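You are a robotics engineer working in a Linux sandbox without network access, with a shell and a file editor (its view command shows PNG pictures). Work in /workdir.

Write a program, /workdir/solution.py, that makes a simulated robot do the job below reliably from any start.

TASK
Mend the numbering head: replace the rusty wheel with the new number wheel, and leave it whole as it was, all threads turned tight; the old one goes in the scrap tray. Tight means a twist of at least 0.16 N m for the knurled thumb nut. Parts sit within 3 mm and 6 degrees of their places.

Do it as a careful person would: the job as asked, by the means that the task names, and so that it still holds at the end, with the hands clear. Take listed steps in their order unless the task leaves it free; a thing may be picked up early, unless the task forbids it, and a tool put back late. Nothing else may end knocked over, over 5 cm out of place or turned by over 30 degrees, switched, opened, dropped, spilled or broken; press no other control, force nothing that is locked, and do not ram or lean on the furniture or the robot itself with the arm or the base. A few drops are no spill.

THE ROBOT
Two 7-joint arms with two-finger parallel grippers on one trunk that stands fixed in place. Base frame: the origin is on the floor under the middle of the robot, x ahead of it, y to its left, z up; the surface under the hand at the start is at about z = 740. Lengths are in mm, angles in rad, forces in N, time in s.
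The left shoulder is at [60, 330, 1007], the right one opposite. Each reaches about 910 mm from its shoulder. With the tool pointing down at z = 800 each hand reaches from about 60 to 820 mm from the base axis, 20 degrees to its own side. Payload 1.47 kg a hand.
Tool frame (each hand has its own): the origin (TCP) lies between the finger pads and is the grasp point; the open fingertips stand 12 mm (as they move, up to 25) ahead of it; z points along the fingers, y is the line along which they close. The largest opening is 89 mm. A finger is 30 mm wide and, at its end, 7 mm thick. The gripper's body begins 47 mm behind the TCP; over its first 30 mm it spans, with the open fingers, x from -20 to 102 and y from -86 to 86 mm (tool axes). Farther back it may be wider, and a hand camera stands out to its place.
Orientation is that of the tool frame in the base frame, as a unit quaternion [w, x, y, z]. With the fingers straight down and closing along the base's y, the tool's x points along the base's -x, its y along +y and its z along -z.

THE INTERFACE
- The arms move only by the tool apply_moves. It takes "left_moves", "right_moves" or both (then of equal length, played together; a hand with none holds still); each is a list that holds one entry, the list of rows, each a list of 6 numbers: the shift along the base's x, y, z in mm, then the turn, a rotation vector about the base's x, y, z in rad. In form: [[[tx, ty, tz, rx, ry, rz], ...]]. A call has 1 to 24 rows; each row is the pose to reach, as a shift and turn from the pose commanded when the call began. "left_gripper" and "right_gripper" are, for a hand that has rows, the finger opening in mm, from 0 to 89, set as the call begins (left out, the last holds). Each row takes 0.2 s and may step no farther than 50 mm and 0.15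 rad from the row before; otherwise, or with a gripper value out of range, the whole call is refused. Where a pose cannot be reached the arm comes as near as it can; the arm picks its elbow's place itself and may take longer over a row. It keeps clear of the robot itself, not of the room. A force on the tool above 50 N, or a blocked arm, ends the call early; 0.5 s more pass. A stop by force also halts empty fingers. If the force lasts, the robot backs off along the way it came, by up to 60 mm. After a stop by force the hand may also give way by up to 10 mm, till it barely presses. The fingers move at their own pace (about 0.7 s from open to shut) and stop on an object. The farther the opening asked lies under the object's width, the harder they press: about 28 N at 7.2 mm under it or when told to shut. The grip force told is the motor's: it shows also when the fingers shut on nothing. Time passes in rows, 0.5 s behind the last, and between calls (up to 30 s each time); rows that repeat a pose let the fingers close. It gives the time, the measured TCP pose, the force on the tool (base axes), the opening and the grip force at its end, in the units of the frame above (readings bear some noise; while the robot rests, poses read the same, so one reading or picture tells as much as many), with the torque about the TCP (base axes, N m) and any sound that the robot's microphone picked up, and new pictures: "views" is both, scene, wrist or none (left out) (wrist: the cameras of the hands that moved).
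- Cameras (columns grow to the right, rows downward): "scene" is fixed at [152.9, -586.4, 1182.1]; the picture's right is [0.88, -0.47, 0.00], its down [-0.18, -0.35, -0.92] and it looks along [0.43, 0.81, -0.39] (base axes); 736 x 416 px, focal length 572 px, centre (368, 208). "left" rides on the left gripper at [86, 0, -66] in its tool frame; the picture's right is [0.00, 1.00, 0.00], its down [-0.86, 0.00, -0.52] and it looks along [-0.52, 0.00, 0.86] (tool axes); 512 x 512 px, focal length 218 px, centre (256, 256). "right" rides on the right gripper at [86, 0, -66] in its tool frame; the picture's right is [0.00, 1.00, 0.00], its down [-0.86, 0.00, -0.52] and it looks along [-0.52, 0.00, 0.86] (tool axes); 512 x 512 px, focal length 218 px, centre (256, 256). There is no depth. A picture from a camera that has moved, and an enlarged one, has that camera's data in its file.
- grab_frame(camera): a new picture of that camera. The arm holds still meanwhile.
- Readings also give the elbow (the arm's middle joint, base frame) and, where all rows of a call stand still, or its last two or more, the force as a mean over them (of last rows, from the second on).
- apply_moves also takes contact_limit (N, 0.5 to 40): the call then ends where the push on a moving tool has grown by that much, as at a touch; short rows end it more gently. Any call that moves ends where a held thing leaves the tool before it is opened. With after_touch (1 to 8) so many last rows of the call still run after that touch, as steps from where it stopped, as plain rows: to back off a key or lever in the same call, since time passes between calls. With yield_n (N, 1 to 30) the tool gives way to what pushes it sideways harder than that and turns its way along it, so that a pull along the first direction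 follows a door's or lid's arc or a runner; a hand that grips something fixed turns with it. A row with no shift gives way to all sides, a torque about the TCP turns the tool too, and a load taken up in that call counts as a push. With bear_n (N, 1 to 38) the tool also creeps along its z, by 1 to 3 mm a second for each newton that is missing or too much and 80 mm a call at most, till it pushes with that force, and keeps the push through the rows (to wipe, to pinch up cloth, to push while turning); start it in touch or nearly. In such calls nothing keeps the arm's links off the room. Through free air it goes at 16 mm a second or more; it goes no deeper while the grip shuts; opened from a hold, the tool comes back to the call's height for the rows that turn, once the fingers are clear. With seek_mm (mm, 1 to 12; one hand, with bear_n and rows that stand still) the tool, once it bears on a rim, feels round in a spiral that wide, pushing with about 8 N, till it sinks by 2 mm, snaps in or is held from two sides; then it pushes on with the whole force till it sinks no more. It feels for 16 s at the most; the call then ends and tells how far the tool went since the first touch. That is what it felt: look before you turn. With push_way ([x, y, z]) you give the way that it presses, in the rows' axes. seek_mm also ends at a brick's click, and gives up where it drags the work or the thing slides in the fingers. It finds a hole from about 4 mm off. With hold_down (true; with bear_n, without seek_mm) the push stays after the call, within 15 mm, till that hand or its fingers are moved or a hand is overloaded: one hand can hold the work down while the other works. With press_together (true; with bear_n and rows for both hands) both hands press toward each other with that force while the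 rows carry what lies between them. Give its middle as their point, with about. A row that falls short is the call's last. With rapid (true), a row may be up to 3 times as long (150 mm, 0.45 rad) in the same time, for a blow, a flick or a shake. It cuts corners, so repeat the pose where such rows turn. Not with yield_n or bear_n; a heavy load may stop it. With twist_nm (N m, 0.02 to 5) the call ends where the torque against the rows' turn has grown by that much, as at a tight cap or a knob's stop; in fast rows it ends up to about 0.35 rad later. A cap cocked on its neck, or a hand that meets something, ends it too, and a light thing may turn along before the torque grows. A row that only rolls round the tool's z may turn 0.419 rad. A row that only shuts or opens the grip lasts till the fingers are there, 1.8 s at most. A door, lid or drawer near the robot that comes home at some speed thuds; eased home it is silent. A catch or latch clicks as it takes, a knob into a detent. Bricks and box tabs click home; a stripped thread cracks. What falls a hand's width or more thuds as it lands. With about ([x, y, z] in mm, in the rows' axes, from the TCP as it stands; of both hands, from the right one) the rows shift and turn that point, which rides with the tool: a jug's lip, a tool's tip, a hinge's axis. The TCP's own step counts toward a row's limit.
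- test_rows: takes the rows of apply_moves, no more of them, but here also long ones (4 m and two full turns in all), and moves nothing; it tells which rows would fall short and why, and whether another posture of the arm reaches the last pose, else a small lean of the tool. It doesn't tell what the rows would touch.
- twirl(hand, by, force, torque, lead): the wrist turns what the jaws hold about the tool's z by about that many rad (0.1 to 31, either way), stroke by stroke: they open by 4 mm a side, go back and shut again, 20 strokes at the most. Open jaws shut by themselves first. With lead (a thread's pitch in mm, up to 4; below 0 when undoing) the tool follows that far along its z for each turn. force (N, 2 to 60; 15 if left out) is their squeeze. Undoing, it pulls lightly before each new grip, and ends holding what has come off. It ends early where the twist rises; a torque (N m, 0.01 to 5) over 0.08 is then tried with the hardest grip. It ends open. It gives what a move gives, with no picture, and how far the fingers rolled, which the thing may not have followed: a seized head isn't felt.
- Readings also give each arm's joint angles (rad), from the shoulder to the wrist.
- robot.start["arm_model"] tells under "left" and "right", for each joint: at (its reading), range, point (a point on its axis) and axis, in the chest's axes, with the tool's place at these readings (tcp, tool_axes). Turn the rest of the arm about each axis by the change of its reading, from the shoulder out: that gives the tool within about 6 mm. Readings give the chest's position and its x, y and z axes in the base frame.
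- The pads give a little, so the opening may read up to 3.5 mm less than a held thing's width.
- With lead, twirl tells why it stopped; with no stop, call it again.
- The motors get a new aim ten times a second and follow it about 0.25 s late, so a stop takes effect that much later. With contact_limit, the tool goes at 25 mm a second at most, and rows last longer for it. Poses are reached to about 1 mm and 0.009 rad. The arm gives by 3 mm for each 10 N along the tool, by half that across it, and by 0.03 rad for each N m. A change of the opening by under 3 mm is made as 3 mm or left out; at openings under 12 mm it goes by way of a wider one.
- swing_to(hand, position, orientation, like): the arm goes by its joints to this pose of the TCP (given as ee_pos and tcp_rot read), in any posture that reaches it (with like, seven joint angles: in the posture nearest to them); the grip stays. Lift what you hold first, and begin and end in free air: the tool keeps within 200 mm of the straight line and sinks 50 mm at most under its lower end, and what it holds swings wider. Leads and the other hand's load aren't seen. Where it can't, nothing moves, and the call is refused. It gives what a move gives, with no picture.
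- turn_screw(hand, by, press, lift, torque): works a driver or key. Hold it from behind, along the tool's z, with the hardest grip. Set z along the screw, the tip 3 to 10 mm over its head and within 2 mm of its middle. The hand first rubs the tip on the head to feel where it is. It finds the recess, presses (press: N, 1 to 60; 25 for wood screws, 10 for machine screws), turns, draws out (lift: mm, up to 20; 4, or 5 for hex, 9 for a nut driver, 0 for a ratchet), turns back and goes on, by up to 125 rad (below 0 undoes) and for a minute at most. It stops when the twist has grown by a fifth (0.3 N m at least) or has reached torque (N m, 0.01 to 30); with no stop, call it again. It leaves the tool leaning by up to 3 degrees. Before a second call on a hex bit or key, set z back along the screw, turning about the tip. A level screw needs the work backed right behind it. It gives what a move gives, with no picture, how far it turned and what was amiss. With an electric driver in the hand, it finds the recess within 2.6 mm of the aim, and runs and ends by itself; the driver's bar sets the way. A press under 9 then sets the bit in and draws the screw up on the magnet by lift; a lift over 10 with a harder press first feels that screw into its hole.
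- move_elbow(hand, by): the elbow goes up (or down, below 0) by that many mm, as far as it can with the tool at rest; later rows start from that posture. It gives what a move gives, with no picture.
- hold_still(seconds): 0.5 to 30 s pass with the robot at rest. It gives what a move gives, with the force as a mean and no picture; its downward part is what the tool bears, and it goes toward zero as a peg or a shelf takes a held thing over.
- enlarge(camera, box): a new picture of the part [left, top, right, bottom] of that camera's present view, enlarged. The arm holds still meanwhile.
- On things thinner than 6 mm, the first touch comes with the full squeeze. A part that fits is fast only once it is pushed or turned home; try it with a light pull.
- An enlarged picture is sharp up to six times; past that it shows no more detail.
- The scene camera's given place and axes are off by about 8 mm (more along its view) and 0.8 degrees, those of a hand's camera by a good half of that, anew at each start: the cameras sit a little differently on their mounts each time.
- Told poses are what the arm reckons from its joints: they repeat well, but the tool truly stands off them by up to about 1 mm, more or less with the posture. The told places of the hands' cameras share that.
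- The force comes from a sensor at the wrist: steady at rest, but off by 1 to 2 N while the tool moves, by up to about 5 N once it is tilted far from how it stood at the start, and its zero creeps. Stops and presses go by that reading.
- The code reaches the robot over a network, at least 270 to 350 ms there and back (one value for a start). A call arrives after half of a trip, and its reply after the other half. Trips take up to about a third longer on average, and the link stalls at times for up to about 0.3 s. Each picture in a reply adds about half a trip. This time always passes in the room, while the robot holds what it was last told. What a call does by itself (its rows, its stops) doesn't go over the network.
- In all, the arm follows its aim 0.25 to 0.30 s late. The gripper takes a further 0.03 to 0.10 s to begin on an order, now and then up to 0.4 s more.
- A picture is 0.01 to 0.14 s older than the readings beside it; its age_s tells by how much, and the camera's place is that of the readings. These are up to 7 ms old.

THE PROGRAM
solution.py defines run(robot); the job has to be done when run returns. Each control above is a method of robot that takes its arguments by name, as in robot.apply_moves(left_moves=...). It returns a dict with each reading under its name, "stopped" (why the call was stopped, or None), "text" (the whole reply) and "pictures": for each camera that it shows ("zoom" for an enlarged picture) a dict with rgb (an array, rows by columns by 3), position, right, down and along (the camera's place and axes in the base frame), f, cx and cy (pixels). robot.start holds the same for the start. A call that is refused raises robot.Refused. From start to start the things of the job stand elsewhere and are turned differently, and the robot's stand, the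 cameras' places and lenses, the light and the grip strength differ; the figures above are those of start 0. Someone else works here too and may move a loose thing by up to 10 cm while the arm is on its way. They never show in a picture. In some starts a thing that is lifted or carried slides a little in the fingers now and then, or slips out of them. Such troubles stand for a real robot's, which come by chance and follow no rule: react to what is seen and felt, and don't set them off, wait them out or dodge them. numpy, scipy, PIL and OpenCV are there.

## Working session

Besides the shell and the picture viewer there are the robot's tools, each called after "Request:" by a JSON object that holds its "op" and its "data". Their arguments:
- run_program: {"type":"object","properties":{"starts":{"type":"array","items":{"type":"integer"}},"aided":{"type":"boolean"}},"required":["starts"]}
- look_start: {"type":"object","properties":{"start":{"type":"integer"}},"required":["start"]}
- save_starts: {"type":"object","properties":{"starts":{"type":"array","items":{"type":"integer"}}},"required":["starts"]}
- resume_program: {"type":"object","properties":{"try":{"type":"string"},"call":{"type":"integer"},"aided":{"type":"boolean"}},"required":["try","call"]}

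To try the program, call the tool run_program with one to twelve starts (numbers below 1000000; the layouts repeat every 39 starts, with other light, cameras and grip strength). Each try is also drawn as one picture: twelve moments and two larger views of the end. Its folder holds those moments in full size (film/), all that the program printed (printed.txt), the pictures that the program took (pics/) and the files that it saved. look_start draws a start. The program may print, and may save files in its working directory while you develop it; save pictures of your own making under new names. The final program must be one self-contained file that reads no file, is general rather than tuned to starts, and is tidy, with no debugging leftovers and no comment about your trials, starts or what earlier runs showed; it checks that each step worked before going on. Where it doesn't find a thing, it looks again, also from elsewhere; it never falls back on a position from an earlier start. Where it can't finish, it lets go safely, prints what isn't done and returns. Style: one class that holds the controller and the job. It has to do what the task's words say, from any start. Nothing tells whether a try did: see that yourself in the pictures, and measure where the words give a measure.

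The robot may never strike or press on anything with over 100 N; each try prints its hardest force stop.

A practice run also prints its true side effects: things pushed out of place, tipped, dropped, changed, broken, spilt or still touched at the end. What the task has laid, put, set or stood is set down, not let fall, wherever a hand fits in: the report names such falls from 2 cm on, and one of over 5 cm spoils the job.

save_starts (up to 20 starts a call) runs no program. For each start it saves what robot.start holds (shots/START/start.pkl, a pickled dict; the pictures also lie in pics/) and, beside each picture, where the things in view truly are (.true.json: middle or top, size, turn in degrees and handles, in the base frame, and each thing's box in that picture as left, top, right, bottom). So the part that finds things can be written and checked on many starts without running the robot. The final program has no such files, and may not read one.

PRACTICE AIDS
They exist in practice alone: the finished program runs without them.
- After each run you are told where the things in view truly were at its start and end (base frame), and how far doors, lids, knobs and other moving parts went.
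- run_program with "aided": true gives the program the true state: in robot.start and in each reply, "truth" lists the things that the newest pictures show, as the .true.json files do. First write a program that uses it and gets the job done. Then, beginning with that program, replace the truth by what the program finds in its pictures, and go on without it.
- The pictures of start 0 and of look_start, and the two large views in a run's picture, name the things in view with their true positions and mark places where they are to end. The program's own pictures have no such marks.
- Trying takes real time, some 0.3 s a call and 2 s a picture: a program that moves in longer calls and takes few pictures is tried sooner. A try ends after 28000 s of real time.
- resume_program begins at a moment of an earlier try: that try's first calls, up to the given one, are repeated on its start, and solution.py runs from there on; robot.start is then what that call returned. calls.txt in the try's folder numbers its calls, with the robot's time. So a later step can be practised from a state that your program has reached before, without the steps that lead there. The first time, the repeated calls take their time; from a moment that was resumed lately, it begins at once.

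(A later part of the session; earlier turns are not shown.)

```bash
cd /workdir && wc -l src/*.py && cat src/job.py | sed -n 1,420p
```

```text
  1714 src/core.py
    71 src/dev.py
    38 src/exp1.py
    22 src/exp2.py
    44 src/exp3.py
    21 src/exp4.py
    47 src/exp5.py
    13 src/exp6.py
  1178 src/job.py
   527 src/see.py
  3675 total

# The robot.
ARM_LENGTH = 649.0      # from the shoulder to the wrist's middle, stretched out
STRAIGHT_ELBOW = 0.38   # what the fourth joint reads then
WRIST_OFFSET = 76.0     # from the wrist's middle to the hand's axis
HAND_LENGTH = 247.0     # along that axis to the TCP
FINGERTIP = 24.9        # how far the shut fingertips stand below the TCP
PALM = 47.0             # how far above it the gripper's body begins
FINGER_WIDTH = 30.0
FINGERS_IN_VIEW = 0.56  # the share of a hand camera's picture that lies above them
SAFE_LEAN = 0.56        # of a hand, to any side
MOST_LEAN = 1.08        # away from the camera, with the fingers on the table
GIVE = 0.3              # how far the arm yields for each N on the tool
TOOL_DOWN = Rotation.from_rotvec([0, math.pi, 0])
TRAVEL_HEIGHT = 165.0   # of the TCP above the table: a held part clears the head
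HIGH_UP = 340.0         # the height for looking round, resting and unwinding an arm
PLAY = 11.0             # by how much the fingers open wider than a part
WIDE_PLAY = 15.0        # the same where they have to pass the rest of the stack
LEANS = np.array([0.2, 0.4, 0.55, 0.9, 1.3])    # of the fingers against a part that they take
ROLL_STEP = 0.4
STROKE = 14 * ROLL_STEP

# The twist that the nut is given, in N m, and the least reading that counts as tight.
TWIST_AIM = 0.26
TWIST_TIGHT = 0.2

# How far a guess may be off: sideways, in height, in tilt and in yaw.
ROUGH = (10, 10, 0.02, 0.2)
ON_TABLE = (4, 1.5, 0.03, 0.2)
IN_HAND = (3, 3, 0.08, 0.1)
ON_SHAFT = (1, 2, 0.02, 0.2)
UNMOVED = (3, 0.7, 0.003, 0.03)
ASKEW = (3, 5, 0.2, 0.2)
#SPLIT


# ---------------------------------------------------------------- the controller and the job

class Mender:
    """Takes the head apart down to the rusty wheel and builds it up again with the new one.

    A step that has to be done again raises InterruptedError; RuntimeError ends the job.
    """

    def __init__(self, robot):
        self.robot = robot
        self.reading = robot.start
        self.table = 740.0
        self.hands = [self.make_hand("left", 1), self.make_hand("right", -1)]
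        self.worker = None
        self.head = self.make_thing("numbering head", HEAD)
        self.tray = self.make_thing("scrap tray", TRAY)
        self.new = self.make_thing("new wheel", WHEEL)
        self.things = [self.head, self.tray, self.new]
        self.cell = 4.0
        self.ground = plane([600, 0, self.table], (480, 900), self.cell)
        self.bare = None
        self.blocked = []
        self.thread = 0.0
        self.to_do = ["take the head apart", "put the rusty wheel in the scrap tray",
                      "fit the new wheel", "put the head together and tighten the nut"]

    def make_hand(self, name, side):
        """aim: the commanded pose; mount: the camera on the hand, as told; fix: its error."""
        start = self.robot.start
        shoulder = np.add(start["chest position"], start["arm_model"][name]["point"][0])
        hand = Record(name=name, side=side, shoulder=shoulder, fix=np.eye(4), tint=(0, 0),
                      lens=start["pictures"][name], part=None, grip=None)
        hand.aim = self.where(hand)
        hand.mount = inv(hand.aim) @ told_camera(hand.lens)
        return hand

    @staticmethod
    def make_thing(name, kind, seat=None):
        """shape: how it lies; seat: its foot's height in the head; oriented: its front is known."""
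        return Record(name=name, kind=kind, shape=kind, seat=seat, pose=None, dropped=False,
                      drags=0, spots=[], on_shaft=seat is not None, oriented=seat is not None)

    # ------------------------------------------------------------ readings

    def where(self, hand):
        w, x, y, z = self.reading[hand.name + "_tcp_rot"]
        turn = Rotation.from_quat([x, y, z, w]) * TOOL_DOWN
        return pose(self.reading[hand.name + "_ee_pos"], tilt=turn.as_rotvec())

    def camera(self, hand):
        return self.where(hand) @ hand.mount @ hand.fix

    def force(self, hand):
        return np.array(self.reading[hand.name + "_contact_force"])

    def twist(self, hand):
        return self.reading[hand.name + "_moment"][2]

    def opening(self, hand):
        return self.reading[hand.name + "_opening"]

    def other(self, hand):
        return self.hands[hand is self.hands[0]]

    def height(self, thing):
        return thing.pose[2, 3] - self.table

    @staticmethod
    def middle(part):
        return part.pose @ pose((sum(part.shape.box[:2]) / 2, 0, 0))

    @staticmethod
    def slant(part):
        """How much higher one side of a part lies than the other."""
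        return np.ptp(outline(part.shape, part.pose)[:, 2])

    @staticmethod
    def span(part, grasp):
        """How wide a part is between the fingers; the plate may be taken by its ends."""
        by_ends = part.kind is PLATE and abs(grasp[:3, 1] @ part.pose[:3, 0]) > 0.7
        return PLATE_LENGTH if by_ends else part.shape.width

    @staticmethod
    def depth_in(thing, at):
        """How far a place lies within a thing's outline, seen from above."""
        return -outside(thing.kind.box, (inv(thing.pose) @ at)[:3, 3])

    # ------------------------------------------------------------ what an arm can do

    @staticmethod
    def spare(hand, at):
        """How much farther the arm could stretch at a pose."""
        x, y, z = carry(inv(at), hand.shoulder)
        return ARM_LENGTH - math.hypot(math.hypot(x, y) - WRIST_OFFSET, z - HAND_LENGTH)

    @staticmethod
    def bearing(hand, at):
        return math.atan2(at[1, 3] - hand.shoulder[1], at[0, 3] - hand.shoulder[0])

    def wrist(self, hand, at):
        """About what the last joint reads at a pose; it ends where the camera faces the arm."""
        return wrap(hand.side * (yaw_of(at) - self.bearing(hand, at)) + math.pi)

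    def with_wrist(self, hand, at, angle):
        return pose(at[:3, 3], self.bearing(hand, at) + hand.side * (angle + math.pi))

    def within_reach(self, hand, at, margin=5):
        for _ in range(400):
            if self.spare(hand, at) >= margin:
                break
            at = pose(carry(pose(yaw=self.bearing(hand, at)), [-2, 0, 0])) @ at
        return at

    def wrist_turn(self, hand, goal):
        """The turn about z that leads to a pose without passing the last joint's end."""
        joint = self.reading[hand.name + "_joint angles"][6]
        now = joint + wrap(self.wrist(hand, hand.aim) - joint)
        then = now + wrap(self.wrist(hand, goal) - now)
        if abs(then) > math.pi + 0.1:
            then = wrap(then)
        return hand.side * (then - now) + self.bearing(hand, goal) - self.bearing(hand, hand.aim)

    def strain(self, hand, at):
        """A cost for a pose: nothing where it is easy, infinite where it is out of reach."""
        spare = self.spare(hand, at)
        if spare < 8 or hand.side * at[1, 3] < -230:
            return math.inf
        at_end = ramp(abs(self.wrist(hand, at)), 2.85, 3.05)
        stretched, folded = ramp(spare, 50, 8), ramp(spare, 440, 500)
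        return 4 * stretched + 60 * folded + at_end * (2 + 12 * ramp(spare, 70, 30))

    # ------------------------------------------------------------ moving

    def play(self, hand, rows, opening=None, **options):
        """Runs rows, and keeps track of the aim and the held part; False if they ended early."""
        last = np.array(rows[-1], float)
        options[hand.name + "_moves"] = [np.array(rows, float).tolist()]
        if opening is not None:
            options[hand.name + "_gripper"] = float(opening)
        self.reading = self.robot.apply_moves(**options)
        stopped = self.reading["stopped"] or ""
        short = "out of reach" in self.reading["text"]
        if "on the row's line" in stopped:
            gone = row_between(hand.aim, self.where(hand))[:3] @ last[:3] / norm(last[:3]) ** 2
            hand.aim = after_row(hand.aim, gone * last)
        elif stopped or short:
            hand.aim = self.where(hand)
        else:
            hand.aim = after_row(hand.aim, last)
            off = row_between(hand.aim, self.where(hand))
            if norm(last[:3]) > 10 and norm(self.force(hand)) < 3.5:
                share = 1 if norm(off[:3]) > 3 else np.array([0.1, 0.1, 0.3, 0.1, 0.1, 0.1])
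                hand.aim = after_row(hand.aim, share * off)
        if hand.part:
            part = hand.part
            part.pose = self.where(hand) @ hand.grip
            if "left the tool" in stopped or self.opening(hand) < part.kind.width - 6:
                hand.part, part.dropped = None, True
                part.on_shaft = apart(part.pose, self.head.pose) < 40
                self.wait(hand, part.kind.width + WIDE_PLAY)
                raise InterruptedError(f"the {part.name} slipped from the fingers")
        return not stopped and not short

    def go(self, hand, goal, turn=None, step=48.0, **options):
        """Moves in a straight line; False if that ended early."""
        start = hand.aim
        if turn is None:
            turn = wrap(yaw_of(goal) - yaw_of(start))
        shift, lean = goal[:3, 3] - start[:3, 3], tilt_of(goal) - tilt_of(start)
        count = math.ceil(max(norm(shift) / step, (abs(turn) + norm(lean)) / 0.14, 1))
        way = [pose(start[:3, 3] + share * shift, yaw_of(start) + share * turn,
                    tilt_of(start) + share * lean) for share in np.arange(1, count + 1) / count]
        return all(self.play(hand, [row_between(hand.aim, at) for at in way[k:k + 20]], **options)
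                   for k in range(0, count, 20))

    def wait(self, hand, opening=None, rows=1):
        self.play(hand, np.zeros((rows, 6)), opening)

    def rise(self, hand):
        """Goes up to the travel height: first straight, then toward the arm if it has to."""
        top = at_height(hand.aim, self.table + TRAVEL_HEIGHT)
        for _ in range(3):
            climb = top[2, 3] - hand.aim[2, 3]
            if climb < 5:
                return
            if self.spare(hand, top) < 5:
                self.go(hand, raised(hand.aim, min(35, climb)), step=25)
            self.go(hand, self.within_reach(hand, top), step=25)

    def cross(self, hand, goal, opening=None):
        """Goes to a pose, or as near over it as the travel height and the reach allow."""
        self.rise(hand)
        goal = self.within_reach(hand, at_height(goal, max(goal[2, 3], self.table + TRAVEL_HEIGHT)))
        for attempt in range(3):
            if self.go(hand, goal, self.wrist_turn(hand, goal), opening=opening):
                return
            if attempt == 1 and self.is_twisted(hand):
                above = level(hand.aim, self.table + HIGH_UP)
                self.swing(hand, self.within_reach(hand, self.with_wrist(hand, above, 0), 40))
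        if apart(self.where(hand), goal) > 30:
            raise InterruptedError(f"the {hand.name} arm can't get through")

    def swing(self, hand, goal):
        """Goes to a pose high over the table, into the plain posture; False if it can't."""
        x, y, z, w = (Rotation.from_matrix(goal[:3, :3]) * TOOL_DOWN).as_quat().tolist()
        joints = [-hand.side * self.bearing(hand, goal), 0, 0, 1.7, 0, 1.4, self.wrist(hand, goal)]
        try:
            self.reading = self.robot.swing_to(hand=hand.name, position=goal[:3, 3].tolist(),
                                               orientation=[w, x, y, z], like=joints)
        except self.robot.Refused:
            return False
        hand.aim = self.where(hand)
        return True

    def is_twisted(self, hand):
        """Whether the upper arm is rolled far round, or the elbow is bent the wrong way."""
        roll, elbow = self.reading[hand.name + "_joint angles"][2:4]
        return abs(roll) > 1.1 or elbow < STRAIGHT_ELBOW

    def rest(self, hand):
        """Takes a hand out of the way, and lets a twisted arm unwind there."""
        aside = self.with_wrist(hand, pose((440, hand.side * 460, self.table + HIGH_UP)),
                                math.copysign(2.5, self.wrist(hand, hand.aim)))
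        if norm(row_between(hand.aim, aside)[:3]) > 30:
            self.cross(hand, aside)
        if self.is_twisted(hand) and not hand.part:
            self.swing(hand, aside)

    def travel(self, hand, goal, opening=None):
        self.rest(self.other(hand))
        if self.is_twisted(hand) and not hand.part and apart(hand.aim, goal) > 60:
            self.rest(hand)
        self.cross(hand, goal, opening)

    def lower(self, hand, goal, limit=8.0):
        """Goes to a pose and stops at a touch; gives how far above the pose the hand stayed."""
        for _ in range(2):
            arrived = self.go(hand, goal, contact_limit=limit)
            left = self.where(hand)[2, 3] - goal[2, 3]
            if arrived or left < 6:
                break
        return left

    def let_go(self, hand, play):
        width, hand.part = self.span(hand.part, hand.aim), None
        self.wait(hand, width + play)
        if self.opening(hand) < width + 3:
            self.wait(hand, width + play + 4, rows=4)

    # ------------------------------------------------------------ looking

    def look(self, hand, point=None, radius=None):
        """A view from a hand's camera: all of it, or enlarged round a point."""
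        if point is None:
            picture = self.robot.grab_frame(camera=hand.name)["pictures"][hand.name]
        else:
            size = len(hand.lens["rgb"])
            local = carry(inv(self.camera(hand)), point)
            scale = hand.lens["f"] / max(local[2], 1)
            half = int(np.clip(scale * radius, size / 12, size / 2))
            u, v = np.clip(size / 2 + scale * local[:2], half, size - half).astype(int).tolist()
            box = [u - half, v - half, u + half, v + half]
            picture = self.robot.enlarge(camera=hand.name, box=box)["pictures"]["zoom"]
        return make_view(picture, told_camera(picture) @ hand.fix, hand.tint)

    def look_at(self, hand, kind, at, margin):
        front, back, half, top = kind.box
        return self.look(hand, carry(at, [(front + back) / 2, 0, top / 2]),
                         max(half, (back - front) / 2) + margin)

    def is_hidden(self, hand, part):
        """Whether a part's top faces away from a hand's camera, or the head stands between."""
        camera = self.camera(hand)
        line = np.linspace(part.pose[:3, 3], camera[:3, 3], 30)
        return not shows_top(camera, part.pose) or gap_to(self.head.pose, COLUMN, line[8:]) < 0

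    def ground_under(self, at):
        """The level that a part rests on at a place: the base, the tray's floor or the table."""
        for thing, top in ((self.head, BASE_TOP), (self.tray, TRAY_FLOOR)):
            if thing.pose is not None and self.depth_in(thing, at) > 0:
                return self.table + top
        return self.table

    def settled(self, at):
        """A part's pose as seen, made level on the ground unless it lies on something else."""
        flat = level(at, self.ground_under(at))
        return flat if abs(at[2, 3] - flat[2, 3]) < 4 and norm(tilt_of(at)) < 0.1 else at

    @staticmethod
    def note(thing, found):
        """Takes over where a thing was seen; a wheel that has moved may show any digit."""
        if thing.shape is not thing.kind:
            thing.oriented = thing.kind is not WHEEL
        elif thing.kind.round and thing.pose is not None:
            turned = yaw_of(found) - yaw_of(thing.pose)
            found = found @ pose(yaw=wrap(turned, DIGIT_ANGLE) - turned)
            if apart(found, thing.pose) > 6 or abs(wrap(turned, DIGIT_ANGLE)) > 0.15:
                thing.oriented = thing.kind is not WHEEL
        thing.pose = found

    @staticmethod
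    def read(part, view):
        turned = read_wheel(view, part.pose) if part.shape is WHEEL else None
        if turned is not None:
            part.pose, part.oriented = turned, True

    def spot(self, hand, thing):
        """Rough poses, the likeliest first, at which a hand's camera may be showing a thing."""
        wide, kind = self.look(hand), thing.kind
        area = level(hand.aim, self.table)[:3, 3], 1.5 * (wide.camera[2, 3] - self.table)
        twins = [other.pose for other in self.things
                 if other is not thing and other.kind is kind and not other.on_shaft]
        rough = []
        for shape in (kind, *(kind.fallen[1:] or [PLATE_ON_EDGE])) if thing.dropped else (kind,):
            seen = [at for at in blobs(wide, shape, *area) if not thing.dropped
                    or project(wide, at[:3, 3])[1] < FINGERS_IN_VIEW * len(wide.rgb)]
            rough += [at for at in seen[:5]
                      if all(apart(at, known) > 25 for known in twins + rough)]
        return rough if thing.pose is None else sorted(rough, key=lambda at: apart(at, thing.pose))

    def sight(self, hand, thing):
        """Looks for a thing from where the hand is; True if it was found."""
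        kind, eye = thing.kind, self.camera(hand)[:3, 3]
        for guess in self.spot(hand, thing):
            ray = (eye - guess[:3, 3]) / (eye[2] - self.table)
            if kind.width:
                z = self.ground_under(pose(ray * BASE_TOP) @ guess)
                guess = pose(ray * (z - self.table)) @ guess
            view = self.look_at(hand, kind, guess, 35 if kind.width else 75)
            shape, found = identify(view, kind, guess, 35, ROUGH)
            if found is None and thing.dropped and apart(guess, thing.pose) < 200:
                shape, found = identify(view, kind, pose(10 * ray) @ guess, 35, ASKEW, 0.62)
            if found is None or abs(found[2, 3] - guess[2, 3]) > 28:
                continue
            if thing.dropped and gap_to(self.head.pose, CORE, outline(shape, found)) < 0:
                continue
            on_table = kind.width and self.ground_under(found) == self.table
            if not (on_table and may_be_drawing(view, shape, found)):
                thing.shape = shape
                self.note(thing, self.settled(found) if kind.width else level(found, self.table))
                return True
        return False

    def search(self, thing, hand):
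        """Looks for a thing from here, then from above and beside it, then all over the table."""
        if self.sight(hand, thing):
            return
        lookouts = [(each, self.with_wrist(each, pose((x, each.side * y, self.table + 300)), angle))
                    for each in (hand, self.other(hand))
                    for x, y, angle in ((560, 120, -2.6), (620, 380, -2.7), (420, 0, -2.4),
                                        (430, 520, -2.7), (520, 200, -1.2))]
        if thing.pose is not None:
            above = self.within_reach(hand, level(thing.pose, self.table + 260))
            nearby = [(hand, self.with_wrist(hand, above, angle) @ pose((0, hand.side * y, 0)))
                      for angle, y in ((-2.7, 0), (-2.35, 150), (-0.8, 150))]
            lookouts = nearby + lookouts
        for each, at in lookouts:
            self.travel(each, at, None if each.part else 89)
            if self.sight(each, thing):
                return
        raise RuntimeError(f"the {thing.name} is nowhere to be seen")

    def see_head(self, hand):
        """Takes the head's exact pose anew, from above it."""
        view = self.look(hand, carry(self.head.pose, 50 * UP), 90)
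        found = best_fit(view, STAND, [self.head.pose], UNMOVED)
        if found is None:
            self.search(self.head, hand)
            raise InterruptedError("the head has been moved")
        self.head.pose = level(found @ pose(NUT_FOOT * UP), self.table)

    def see_on_shaft(self, part):
        """Looks at the head from its front, and finds whether and how a part sits on the shaft."""
        hand = self.worker
        fronts = [self.head.pose @ pose(TRAVEL_HEIGHT * UP, turn * DIGIT_ANGLE)
                  for turn in (-0.5, 0, 0.5)]
        self.travel(hand, min(fronts, key=lambda at: abs(self.wrist_turn(hand, at))), 56)
        self.see_head(hand)
        seat = raised(self.head.pose, part.seat)
        view = self.look_at(hand, part.kind, raised(seat, 8), 25)
        guesses = [raised(seat, lift) @ pose(yaw=turn) for turn in part.kind.turns
                   if turn < DIGIT_ANGLE for lift in np.arange(0, SHAFT_TIP + 2 - part.seat, 4)]
        found = best_fit(view, part.kind, guesses, ON_SHAFT, 0.45)
        if found is None and part.dropped:
```

```bash
cd /workdir && sed -n 420,800p src/job.py
```

```text
        if found is None and part.dropped:
            found = recognise(view, part.kind, raised(seat, 8), 30, ASKEW, 0.7)
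        part.on_shaft = found is not None and found[2, 3] > seat[2, 3] - 4
        if part.on_shaft:
            self.note(part, found)
            self.read(part, view)
        return part.on_shaft

    def see_turned(self, hand):
        """The topmost part on the shaft, if it is a wheel that has been turned out of line."""
        top = max(self.things, key=lambda thing: thing.seat if thing.on_shaft else 0)
        if top.kind is not WHEEL:
            return None
        top.pose = raised(self.head.pose, top.seat)
        view = self.look_at(hand, WHEEL, top.pose, 14)
        guesses = [top.pose @ pose(yaw=turn) for turn in WHEEL.turns]
        found = best_fit(view, WHEEL, guesses, ON_SHAFT, 0.45)
        if found is not None:
            self.note(top, found)
            self.read(top, view)
        return top if abs(yaw_of(inv(self.head.pose) @ top.pose)) > 0.07 else None

    def see_held(self, hand):
        """Measures how the held part lies in the fingers; False if it isn't seen there."""
        part = hand.part
        view = self.look_at(hand, part.kind, part.pose, 16)
        guesses = [raised(part.pose, -slid) @ pose(yaw=turn)
                   for turn in part.kind.turns if turn < DIGIT_ANGLE for slid in (0, 4)]
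        found = best_fit(view, part.shape, guesses, IN_HAND, 0.5)
        if found is not None:
            self.note(part, found)
            self.read(part, view)
            hand.grip = inv(self.where(hand)) @ part.pose
        return found is not None

    # ------------------------------------------------------------ getting to know the work place

    def survey(self):
        """Finds the things of the job, and maps where the table is bare."""
        views = []
        for hand in sorted(self.hands, key=lambda hand: hand.side * hand.aim[1, 3]):
            lookout = pose((520, hand.side * 210, self.table + HIGH_UP))
            if not self.swing(hand, lookout):
                self.cross(hand, lookout)
        for hand in self.hands:
            view = self.look(hand)
            red, blue, _ = tints(view, plane([520, hand.side * 100, self.table], (130, 250), 8), 2)
            hand.tint = view.tint = np.add(hand.tint, [np.median(red), np.median(blue)])
            views.append(view)
        missing = [thing for thing in self.things
                   if not any(self.sight(hand, thing) for hand in self.hands)]
        for thing in missing:
            self.search(thing, self.hands[0])
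        bare = np.zeros(self.ground.shape[:2], bool)
        for view in views:
            red, blue, light = tints(view, self.ground, 2)
            bare |= table_top(red, blue) & (light > 45)
            eye = view.camera[:3, 3]
            rays = (eye - self.ground) / (eye[2] - self.table)
            for at, shape in self.solids():
                for z in np.linspace(0, shape.box[3], 5):
                    behind = carry(inv(at), self.ground + z * rays)
                    bare |= outside(shape.box, behind, shape.round) < 18
        self.bare = cv2.morphologyEx(bare.astype(np.uint8), cv2.MORPH_CLOSE, np.ones((5, 5))) > 0

    def choose_worker(self):
        """The hand that works on the head: it has to reach it, and better the rest too."""
        def cost(hand):
            beyond = sum(self.spare(hand, raised(thing.pose, 25)) < 10
                         for thing in (self.tray, self.new))
            return self.strain(hand, raised(self.head.pose, SHAFT_TIP)) + 3 * beyond, \
                -self.spare(hand, self.head.pose)

        self.worker = min(self.hands, key=cost)

    def picture_head(self, hand, at):
        """From a pose: the told camera and the head as seen by it, if it faces the known way."""
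        self.travel(hand, at, 89)
        view = self.look(hand, carry(self.head.pose, 60 * UP), 95)
        found = recognise(view, HEAD, self.head.pose, 45, ROUGH, 0.7)
        if found is None or abs(yaw_of(inv(self.head.pose) @ found)) > 0.5:
            return None
        return Record(hand=hand, camera=view.camera, head=found)

    def calibrate(self):
        """Finds how the cameras truly sit: the head stands level, and stays put as a hand turns."""
        for attempt in range(4):
            self.choose_worker()
            hand, helper = self.worker, self.other(self.worker)
            above = raised(self.head.pose, TRAVEL_HEIGHT + 15 * attempt)
            afar = self.within_reach(helper, raised(above, 50))
            shots = [self.picture_head(helper, self.with_wrist(helper, afar, -2.85))]
            inward = -hand.side * math.copysign(1, self.wrist(hand, above))
            shots += [self.picture_head(hand, above @ pose(yaw=inward * turn))
                      for turn in (0, 1.1, 2.2)]
            front, shots = shots[1], [shot for shot in shots if shot]
            if front and sum(shot.hand is hand for shot in shots) > 1 and self.reconcile(shots):
                self.head.pose = pose(self.head.pose[:3, 3], yaw_of(front.head))
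                self.head.kind = STAND
                return
            self.search(self.head, hand)
        raise RuntimeError("the pictures of the head don't agree")

    def reconcile(self, shots):
        """Solves for the cameras' errors and the head's place; False if the shots disagree."""
        turns, equations, values = {}, [], []
        for shot in shots:
            axes = shot.camera[:3, :3]
            turn = turns.setdefault(shot.hand.name, pose(tilt=-tilt_of(shot.head) @ axes))
            nut = carry(shot.camera @ turn @ inv(shot.camera) @ shot.head, NUT_TOP * UP)
            equations.append(np.hstack([-axes * (hand is shot.hand) for hand in self.hands]
                                       + [np.eye(3, 2)]))
            values.append(nut - (self.table + NUT_TOP) * UP)
        equations, values = np.vstack(equations), np.concatenate(values)
        answer = np.linalg.lstsq(equations, values, rcond=None)[0]
        if abs(equations @ answer - values).max() > 1.5 or abs(answer[:6]).max() > 30:
            return False
        for hand, shift in zip(self.hands, (answer[:3], answer[3:6])):
            hand.fix = pose(shift) @ turns.get(hand.name, np.eye(4))
        self.head.pose = pose((*answer[6:], self.table))
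        return True

    def feel_height(self):
        """Touches the nut's top with shut fingers, which tells the height of all else."""
        hand = self.worker
        touch = pose(carry(self.head.pose, (NUT_TOP + FINGERTIP) * UP), yaw_of(hand.aim))
        self.travel(hand, touch, 0)
        self.wait(hand, rows=4)
        for _ in range(3):
            self.go(hand, raised(touch, -15), contact_limit=5)
            self.go(hand, raised(hand.aim, -2.8))
            if self.where(hand)[2, 3] > hand.aim[2, 3] + 1.6:
                error = self.where(hand)[2, 3] - touch[2, 3]
                self.table += error
                for thing in self.things:
                    thing.pose = raised(thing.pose, error)
                for each in self.hands:
                    each.fix = pose(error * each.mount[2, :3]) @ each.fix
                self.rise(hand)
                return
        raise RuntimeError("the nut can't be felt where it is seen")

    def list_parts(self):
        """The parts that have to come off, from the nut down to the rusty wheel."""
        hand = self.worker
        angle, z = np.meshgrid(np.linspace(-0.5, 0.5, 9), np.linspace(3, 8, 4))
        rim = np.dstack([-21 * np.cos(angle), 21 * np.sin(angle), z])
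        seats = STACK_FOOT + WHEEL_HEIGHT * np.arange(WHEELS)[::-1]
        for back in (0, 30, 60):
            self.travel(hand, self.head.pose @ pose((-back, 0, 0)), 56)
            view = self.look(hand, carry(self.head.pose, 65 * UP), 55)
            shares = [rust(*tints(view, carry(self.head.pose, rim + seat * UP), 0.5)[:2]).mean()
                      for seat in seats]
            if max(shares) > 0.15:
                break
        else:
            raise RuntimeError("no rusty wheel is to be seen in the head")
        rusty = int(np.argmax(shares))
        self.new.seat = seats[rusty]
        parts = [self.make_thing("thumb nut", NUT, NUT_FOOT),
                 self.make_thing("end plate", PLATE, PLATE_FOOT),
                 *(self.make_thing("number wheel", WHEEL, seat) for seat in seats)]
        parts[2 + rusty] = self.make_thing("rusty wheel", RUSTY, seats[rusty])
        for part in parts:
            part.pose = raised(self.head.pose, part.seat)
        self.things += parts
        return [part for part in parts if part.seat >= self.new.seat]

    # ------------------------------------------------------------ room to work in

    def solids(self, but=None):
        """The poses and shapes of what stands on the table."""
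        return [(self.head.pose, COLUMN)] + [(thing.pose, thing.shape) for thing in self.things
                                             if thing is not but and not thing.on_shaft]

    def heights(self, but):
        """A map of how high things stand; what isn't known as bare table counts as tall."""
        heights = np.where(self.bare, 0, 400)
        for at, shape in self.solids(but):
            covered = outside(shape.box, carry(inv(at), self.ground), shape.round) < 0
            heights = np.maximum(heights, covered * shape.box[3])
        return heights

    def cells(self, points):
        """Where some points lie in a map of the table."""
        cells = np.rint((points[:, :2] - self.ground[0, 0, :2]) / self.cell).astype(int)
        return tuple(np.clip(cells, 0, np.array(self.bare.shape) - 1).T)

    def distance_to(self, mask):
        return cv2.distanceTransform(np.uint8(~mask), cv2.DIST_L2, 5) * self.cell

    def best_pose(self, part, choices, shut=False):
        """Of some (hand, pose, cost), the hand and pose that cost least, counting what is near."""
        points = {width: hand_points(0, 0) if shut else hand_points(width, PLAY)
                  for width in (part.shape.width, PLATE_LENGTH)}
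        solids, room = self.solids(part), self.distance_to(~self.bare)

        def cost(choice):
            hand, at, extra = choice
            placed = carry(at, points[self.span(part, at)])
            gaps = np.array([gap_to(*solid, placed) for solid in solids])
            overlap = np.maximum([*3 - gaps, self.table - placed[:, 2].min()], 0).sum()
            unknown = np.mean(ramp(room[self.cells(placed)], 20, 0) ** 2)
            return (extra + 2 * ramp(gaps, 15, 3).sum() + 12 * overlap + 600 * unknown
                    + self.strain(hand, at) + 0.4 * abs(self.wrist_turn(hand, at)))

        best = min(choices, key=cost)
        return best[0], best[1], cost(best)

    def free_spot(self, part, hands):
        """A fresh place on the bare table, near the head, where these hands can get at a part."""
        def away(point):
            return norm(self.ground[..., :2] - point[:2], axis=2)

        heights = self.heights(part)
        lacks = [125 - self.distance_to(heights > 60), 4 * (80 - self.distance_to(heights > 0)),
                 380 - self.ground[..., 0]]
        lacks += [4 * (70 - away(at[:3, 3])) for at in part.spots[-2:]]
        for hand in hands:
            lacks += [3 * (away(hand.shoulder) - 610), 340 - away(hand.shoulder),
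                      3 * (-130 - hand.side * self.ground[..., 1])]
        lacks += [0.2 * (220 - away(twin.pose[:3, 3])) for twin in self.things
                  if twin is not part and twin.kind is part.kind and not twin.on_shaft]
        cost = np.maximum(lacks, 0).sum(axis=0) + 0.1 * away(self.head.pose[:3, 3])
        return level(pose(self.ground[np.unravel_index(cost.argmin(), cost.shape)]), self.table)

    def turning_place(self, hand):
        """A place on the table with room for the hand to lean far over, toward its arm."""
        room = self.distance_to((self.heights(hand.part) > 0) & (self.ground[..., 0] > 340))
        track = np.outer(np.arange(-80, 281, 40), [1, 0, 0])
        foot = level(pose(hand.shoulder), self.table)
        places = [foot @ pose(yaw=bearing) @ pose((far, 0, 0), math.pi + turn)
                  for bearing, far, turn in product(np.arange(-15, 16) * 0.06, (500, 480),
                                                    (0, -0.3, 0.3, -0.6, 0.6))]

        def cost(at):
            lack = np.maximum(125 - room[self.cells(carry(at, track))], 0)
            return norm(lack) + 20 * abs(self.wrist(hand, at)) + 0.03 * apart(at, hand.aim)

        return min(places, key=cost)

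    # ------------------------------------------------------------ taking and setting down

    @staticmethod
    def grasps(part):
        """The hand poses that hold a part by two parallel faces, with enough of them covered."""
        yaws = (np.arange(10) + 0.5) * DIGIT_ANGLE if part.shape.round else (0, math.pi)
        depths = (0, -0.6 * part.shape.box[3]) if part.shape.quarters == 1 else (0,)
        holds = product([0], yaws, depths)
        if part.kind is PLATE:
            deeper = shortfall(PLATE_LENGTH) - shortfall(PLATE.width)
            holds = [*product((-13, 15, 43), yaws, depths),
                     *product([15], (math.pi / 2, -math.pi / 2), [deeper])]
        corners = [(shift + np.sign(lean) * (abs(lean) < SAFE_LEAN) * FINGER_WIDTH / 2, lean)
                   for shift, lean in product((0, -6, 6, -11, 11), (0, *LEANS, *-LEANS))]
        return [part.pose @ pose((spot, 0, 0), yaw)
                @ leaning((x, 0, part.shape.grip_height - FINGERTIP), lean) @ pose(-deeper * UP)
                for (spot, yaw, deeper), (x, lean) in product(holds, corners) if x * lean < 4.5]

    @staticmethod
    def is_square(part, grip):
        """Whether a part held like this can be mounted or stood up without a new grasp."""
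        any_turn = part.shape.round and (part.shape is not WHEEL or not part.oriented)
        return ((any_turn or abs(yaw_of(grip)) < 0.6 * DIGIT_ANGLE) and norm(tilt_of(grip)) < 0.06
                and abs(grip[0, 3]) < max(part.shape.box[1:3]) / 2)

    def choose_grasp(self, part, wanted, looks=()):
        """A hand and a grasp for a loose part; one that needs a second grasp later costs more.

        looks: where a hand has hovered. It moves on while digits are unread, and else stays.
        """
        choices = []
        for at in self.grasps(part):
            square, lean = self.is_square(part, inv(at) @ part.pose), norm(tilt_of(at))
            aside, _, above = (inv(at) @ self.middle(part))[:3, 3]
            cost = 40 * lean + 400 * max(lean - SAFE_LEAN, 0)
            cost += 0.4 * abs(aside) + 0.2 * abs(above + part.shape.grip_height)
            turns = [norm(row_between(before, at)[3:]) for before in looks]
            if part.shape is WHEEL and not part.oriented:
                cost += 6 * sum(turn < 1 for turn in turns)
            elif turns and turns[-1] < 0.1:
                cost -= 3 * (len(looks) - 1)
            cost += 30 * sum(apart(before, at) < 8 and abs(yaw_of(inv(before) @ at)) < 0.3
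                             for before in self.blocked)
            choices += [(hand, at, cost + 10 * (not square or hand is not wanted))
                        for hand in self.hands]
        hand, at, cost = self.best_pose(part, choices)
        if cost == math.inf:
            raise RuntimeError(f"the {part.name} is out of reach")
        return hand, at, cost

    def descend(self, hand, part, goal, leeway):
        if self.lower(hand, goal) > leeway:
            self.blocked.append(goal)
            raise InterruptedError(f"the hand met something on its way to the {part.name}")

    def grip(self, hand, part, grasp):
        """Goes down over a part, shuts the fingers and checks that they hold it and no more."""
        width = self.span(part, grasp)
        self.descend(hand, part, grasp, 2.5)
        self.wait(hand, 0)
        if self.opening(hand) > width + 1:
            self.wait(hand, rows=3)
        if not -3.5 < self.opening(hand) - width < 2.3:
            self.blocked.append(grasp)
            self.wait(hand, np.clip(self.opening(hand) + 4, width + PLAY, 89))
            raise InterruptedError(f"the fingers missed the {part.name}")
        self.hold(hand, part)

    def hold(self, hand, part):
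        """Notes how a part lies in the fingers, which have drawn it to their middle."""
        aside = (inv(self.where(hand)) @ self.middle(part))[1, 3]
        hand.part, hand.grip = part, pose((0, -aside, 0)) @ inv(self.where(hand)) @ part.pose

    def lift(self, hand):
        """Lifts a loose part; beside the stack, first away from it so that it hooks no wheel."""
        if gap_to(self.head.pose, COLUMN, outline(hand.part.shape, hand.part.pose)) < 3:
            away = row_between(self.head.pose, self.middle(hand.part))[:2]
            self.go(hand, pose((*10 * away / norm(away), 4)) @ hand.aim)
        self.rise(hand)

    def way_out(self, part):
        """The shift along the ground that brings a part most into the open."""
        points, middle = outline(part.shape, part.pose, 4), self.middle(part)
        solids, room = self.solids(part), self.distance_to(~self.bare)

        def cost(shift):
            gaps = np.array([[gap_to(*solid, points + share * shift) for solid in solids]
                             for share in np.linspace(0.1, 1, 10)])
            fall = self.ground_under(middle) - self.ground_under(pose(1.3 * shift) @ middle)
            return (np.maximum(-gaps, 0).sum() / 10 + ramp(gaps[-1], 25, 0).sum() + abs(fall)
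                    + 3 * ramp(room[self.cells(points + shift)], 60, 0).mean())

        return min(np.vstack([ring_edge(far, 0, 72)[:, :3] for far in (25, 50)]), key=cost)

    def drag_free(self, part):
        """Slides a part into the open under shut fingers; False if they don't get down to it."""
        top = carry(self.middle(part), part.shape.box[3] * UP) + FINGERTIP * UP
        choices = [(hand, pose(top, k * math.tau / 24) @ pose((x, 0, 0)), 0.3 * abs(x))
                   for hand, k, x in product(self.hands, range(24), (0, -8, 8, -16, 16))]
        hand, press, cost = self.best_pose(part, choices, shut=True)
        if cost == math.inf:
            return False
        self.travel(hand, press, 0)
        if self.lower(hand, raised(press, -4), 5) > 10 + self.slant(part) / 2:
            self.rise(hand)
            return False
        self.go(hand, raised(hand.aim, -2.5))
        self.go(hand, pose(self.way_out(part)) @ hand.aim, contact_limit=15)
        self.blocked.clear()
        part.drags += 1
        return True

    def find(self, part, wanted):
        """Looks where a part is now: on the shaft, or else somewhere on the table."""
        if part.on_shaft and self.see_on_shaft(part):
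            return
        part.pose = level(part.pose, self.ground_under(part.pose))
        hand, grasp, _ = self.choose_grasp(part, wanted)
        self.travel(hand, level(grasp, grasp[2, 3]), 70)
        self.search(part, hand)
        if part.dropped and apart(part.pose, self.tray.pose) < 130:
            self.sight(hand, self.tray)

    def pick_up(self, part, wanted):
        """Takes a loose part after a last look from just above it, which also reads its digits."""
        looks, may_drag = [], part.dropped
        for _ in range(6):
            hand, grasp, cost = self.choose_grasp(part, wanted, looks)
            cost += 30 * sum(apart(before, grasp) < 30 for before in self.blocked)
            if may_drag and part.shape.quarters != 1 and cost > 80 + 15 * part.drags:
                if self.drag_free(part):
                    raise InterruptedError(f"the {part.name} is hemmed in")
                may_drag = False
            hover = raised(grasp, max(20, part.shape.box[3] + self.slant(part) + 3))
            off = row_between(hand.aim, hover)
            if norm(off[:3]) < 8 and norm(off[3:]) < 0.15:
                self.go(hand, hover)
                self.grip(hand, part, grasp)
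                self.lift(hand)
                return hand
```

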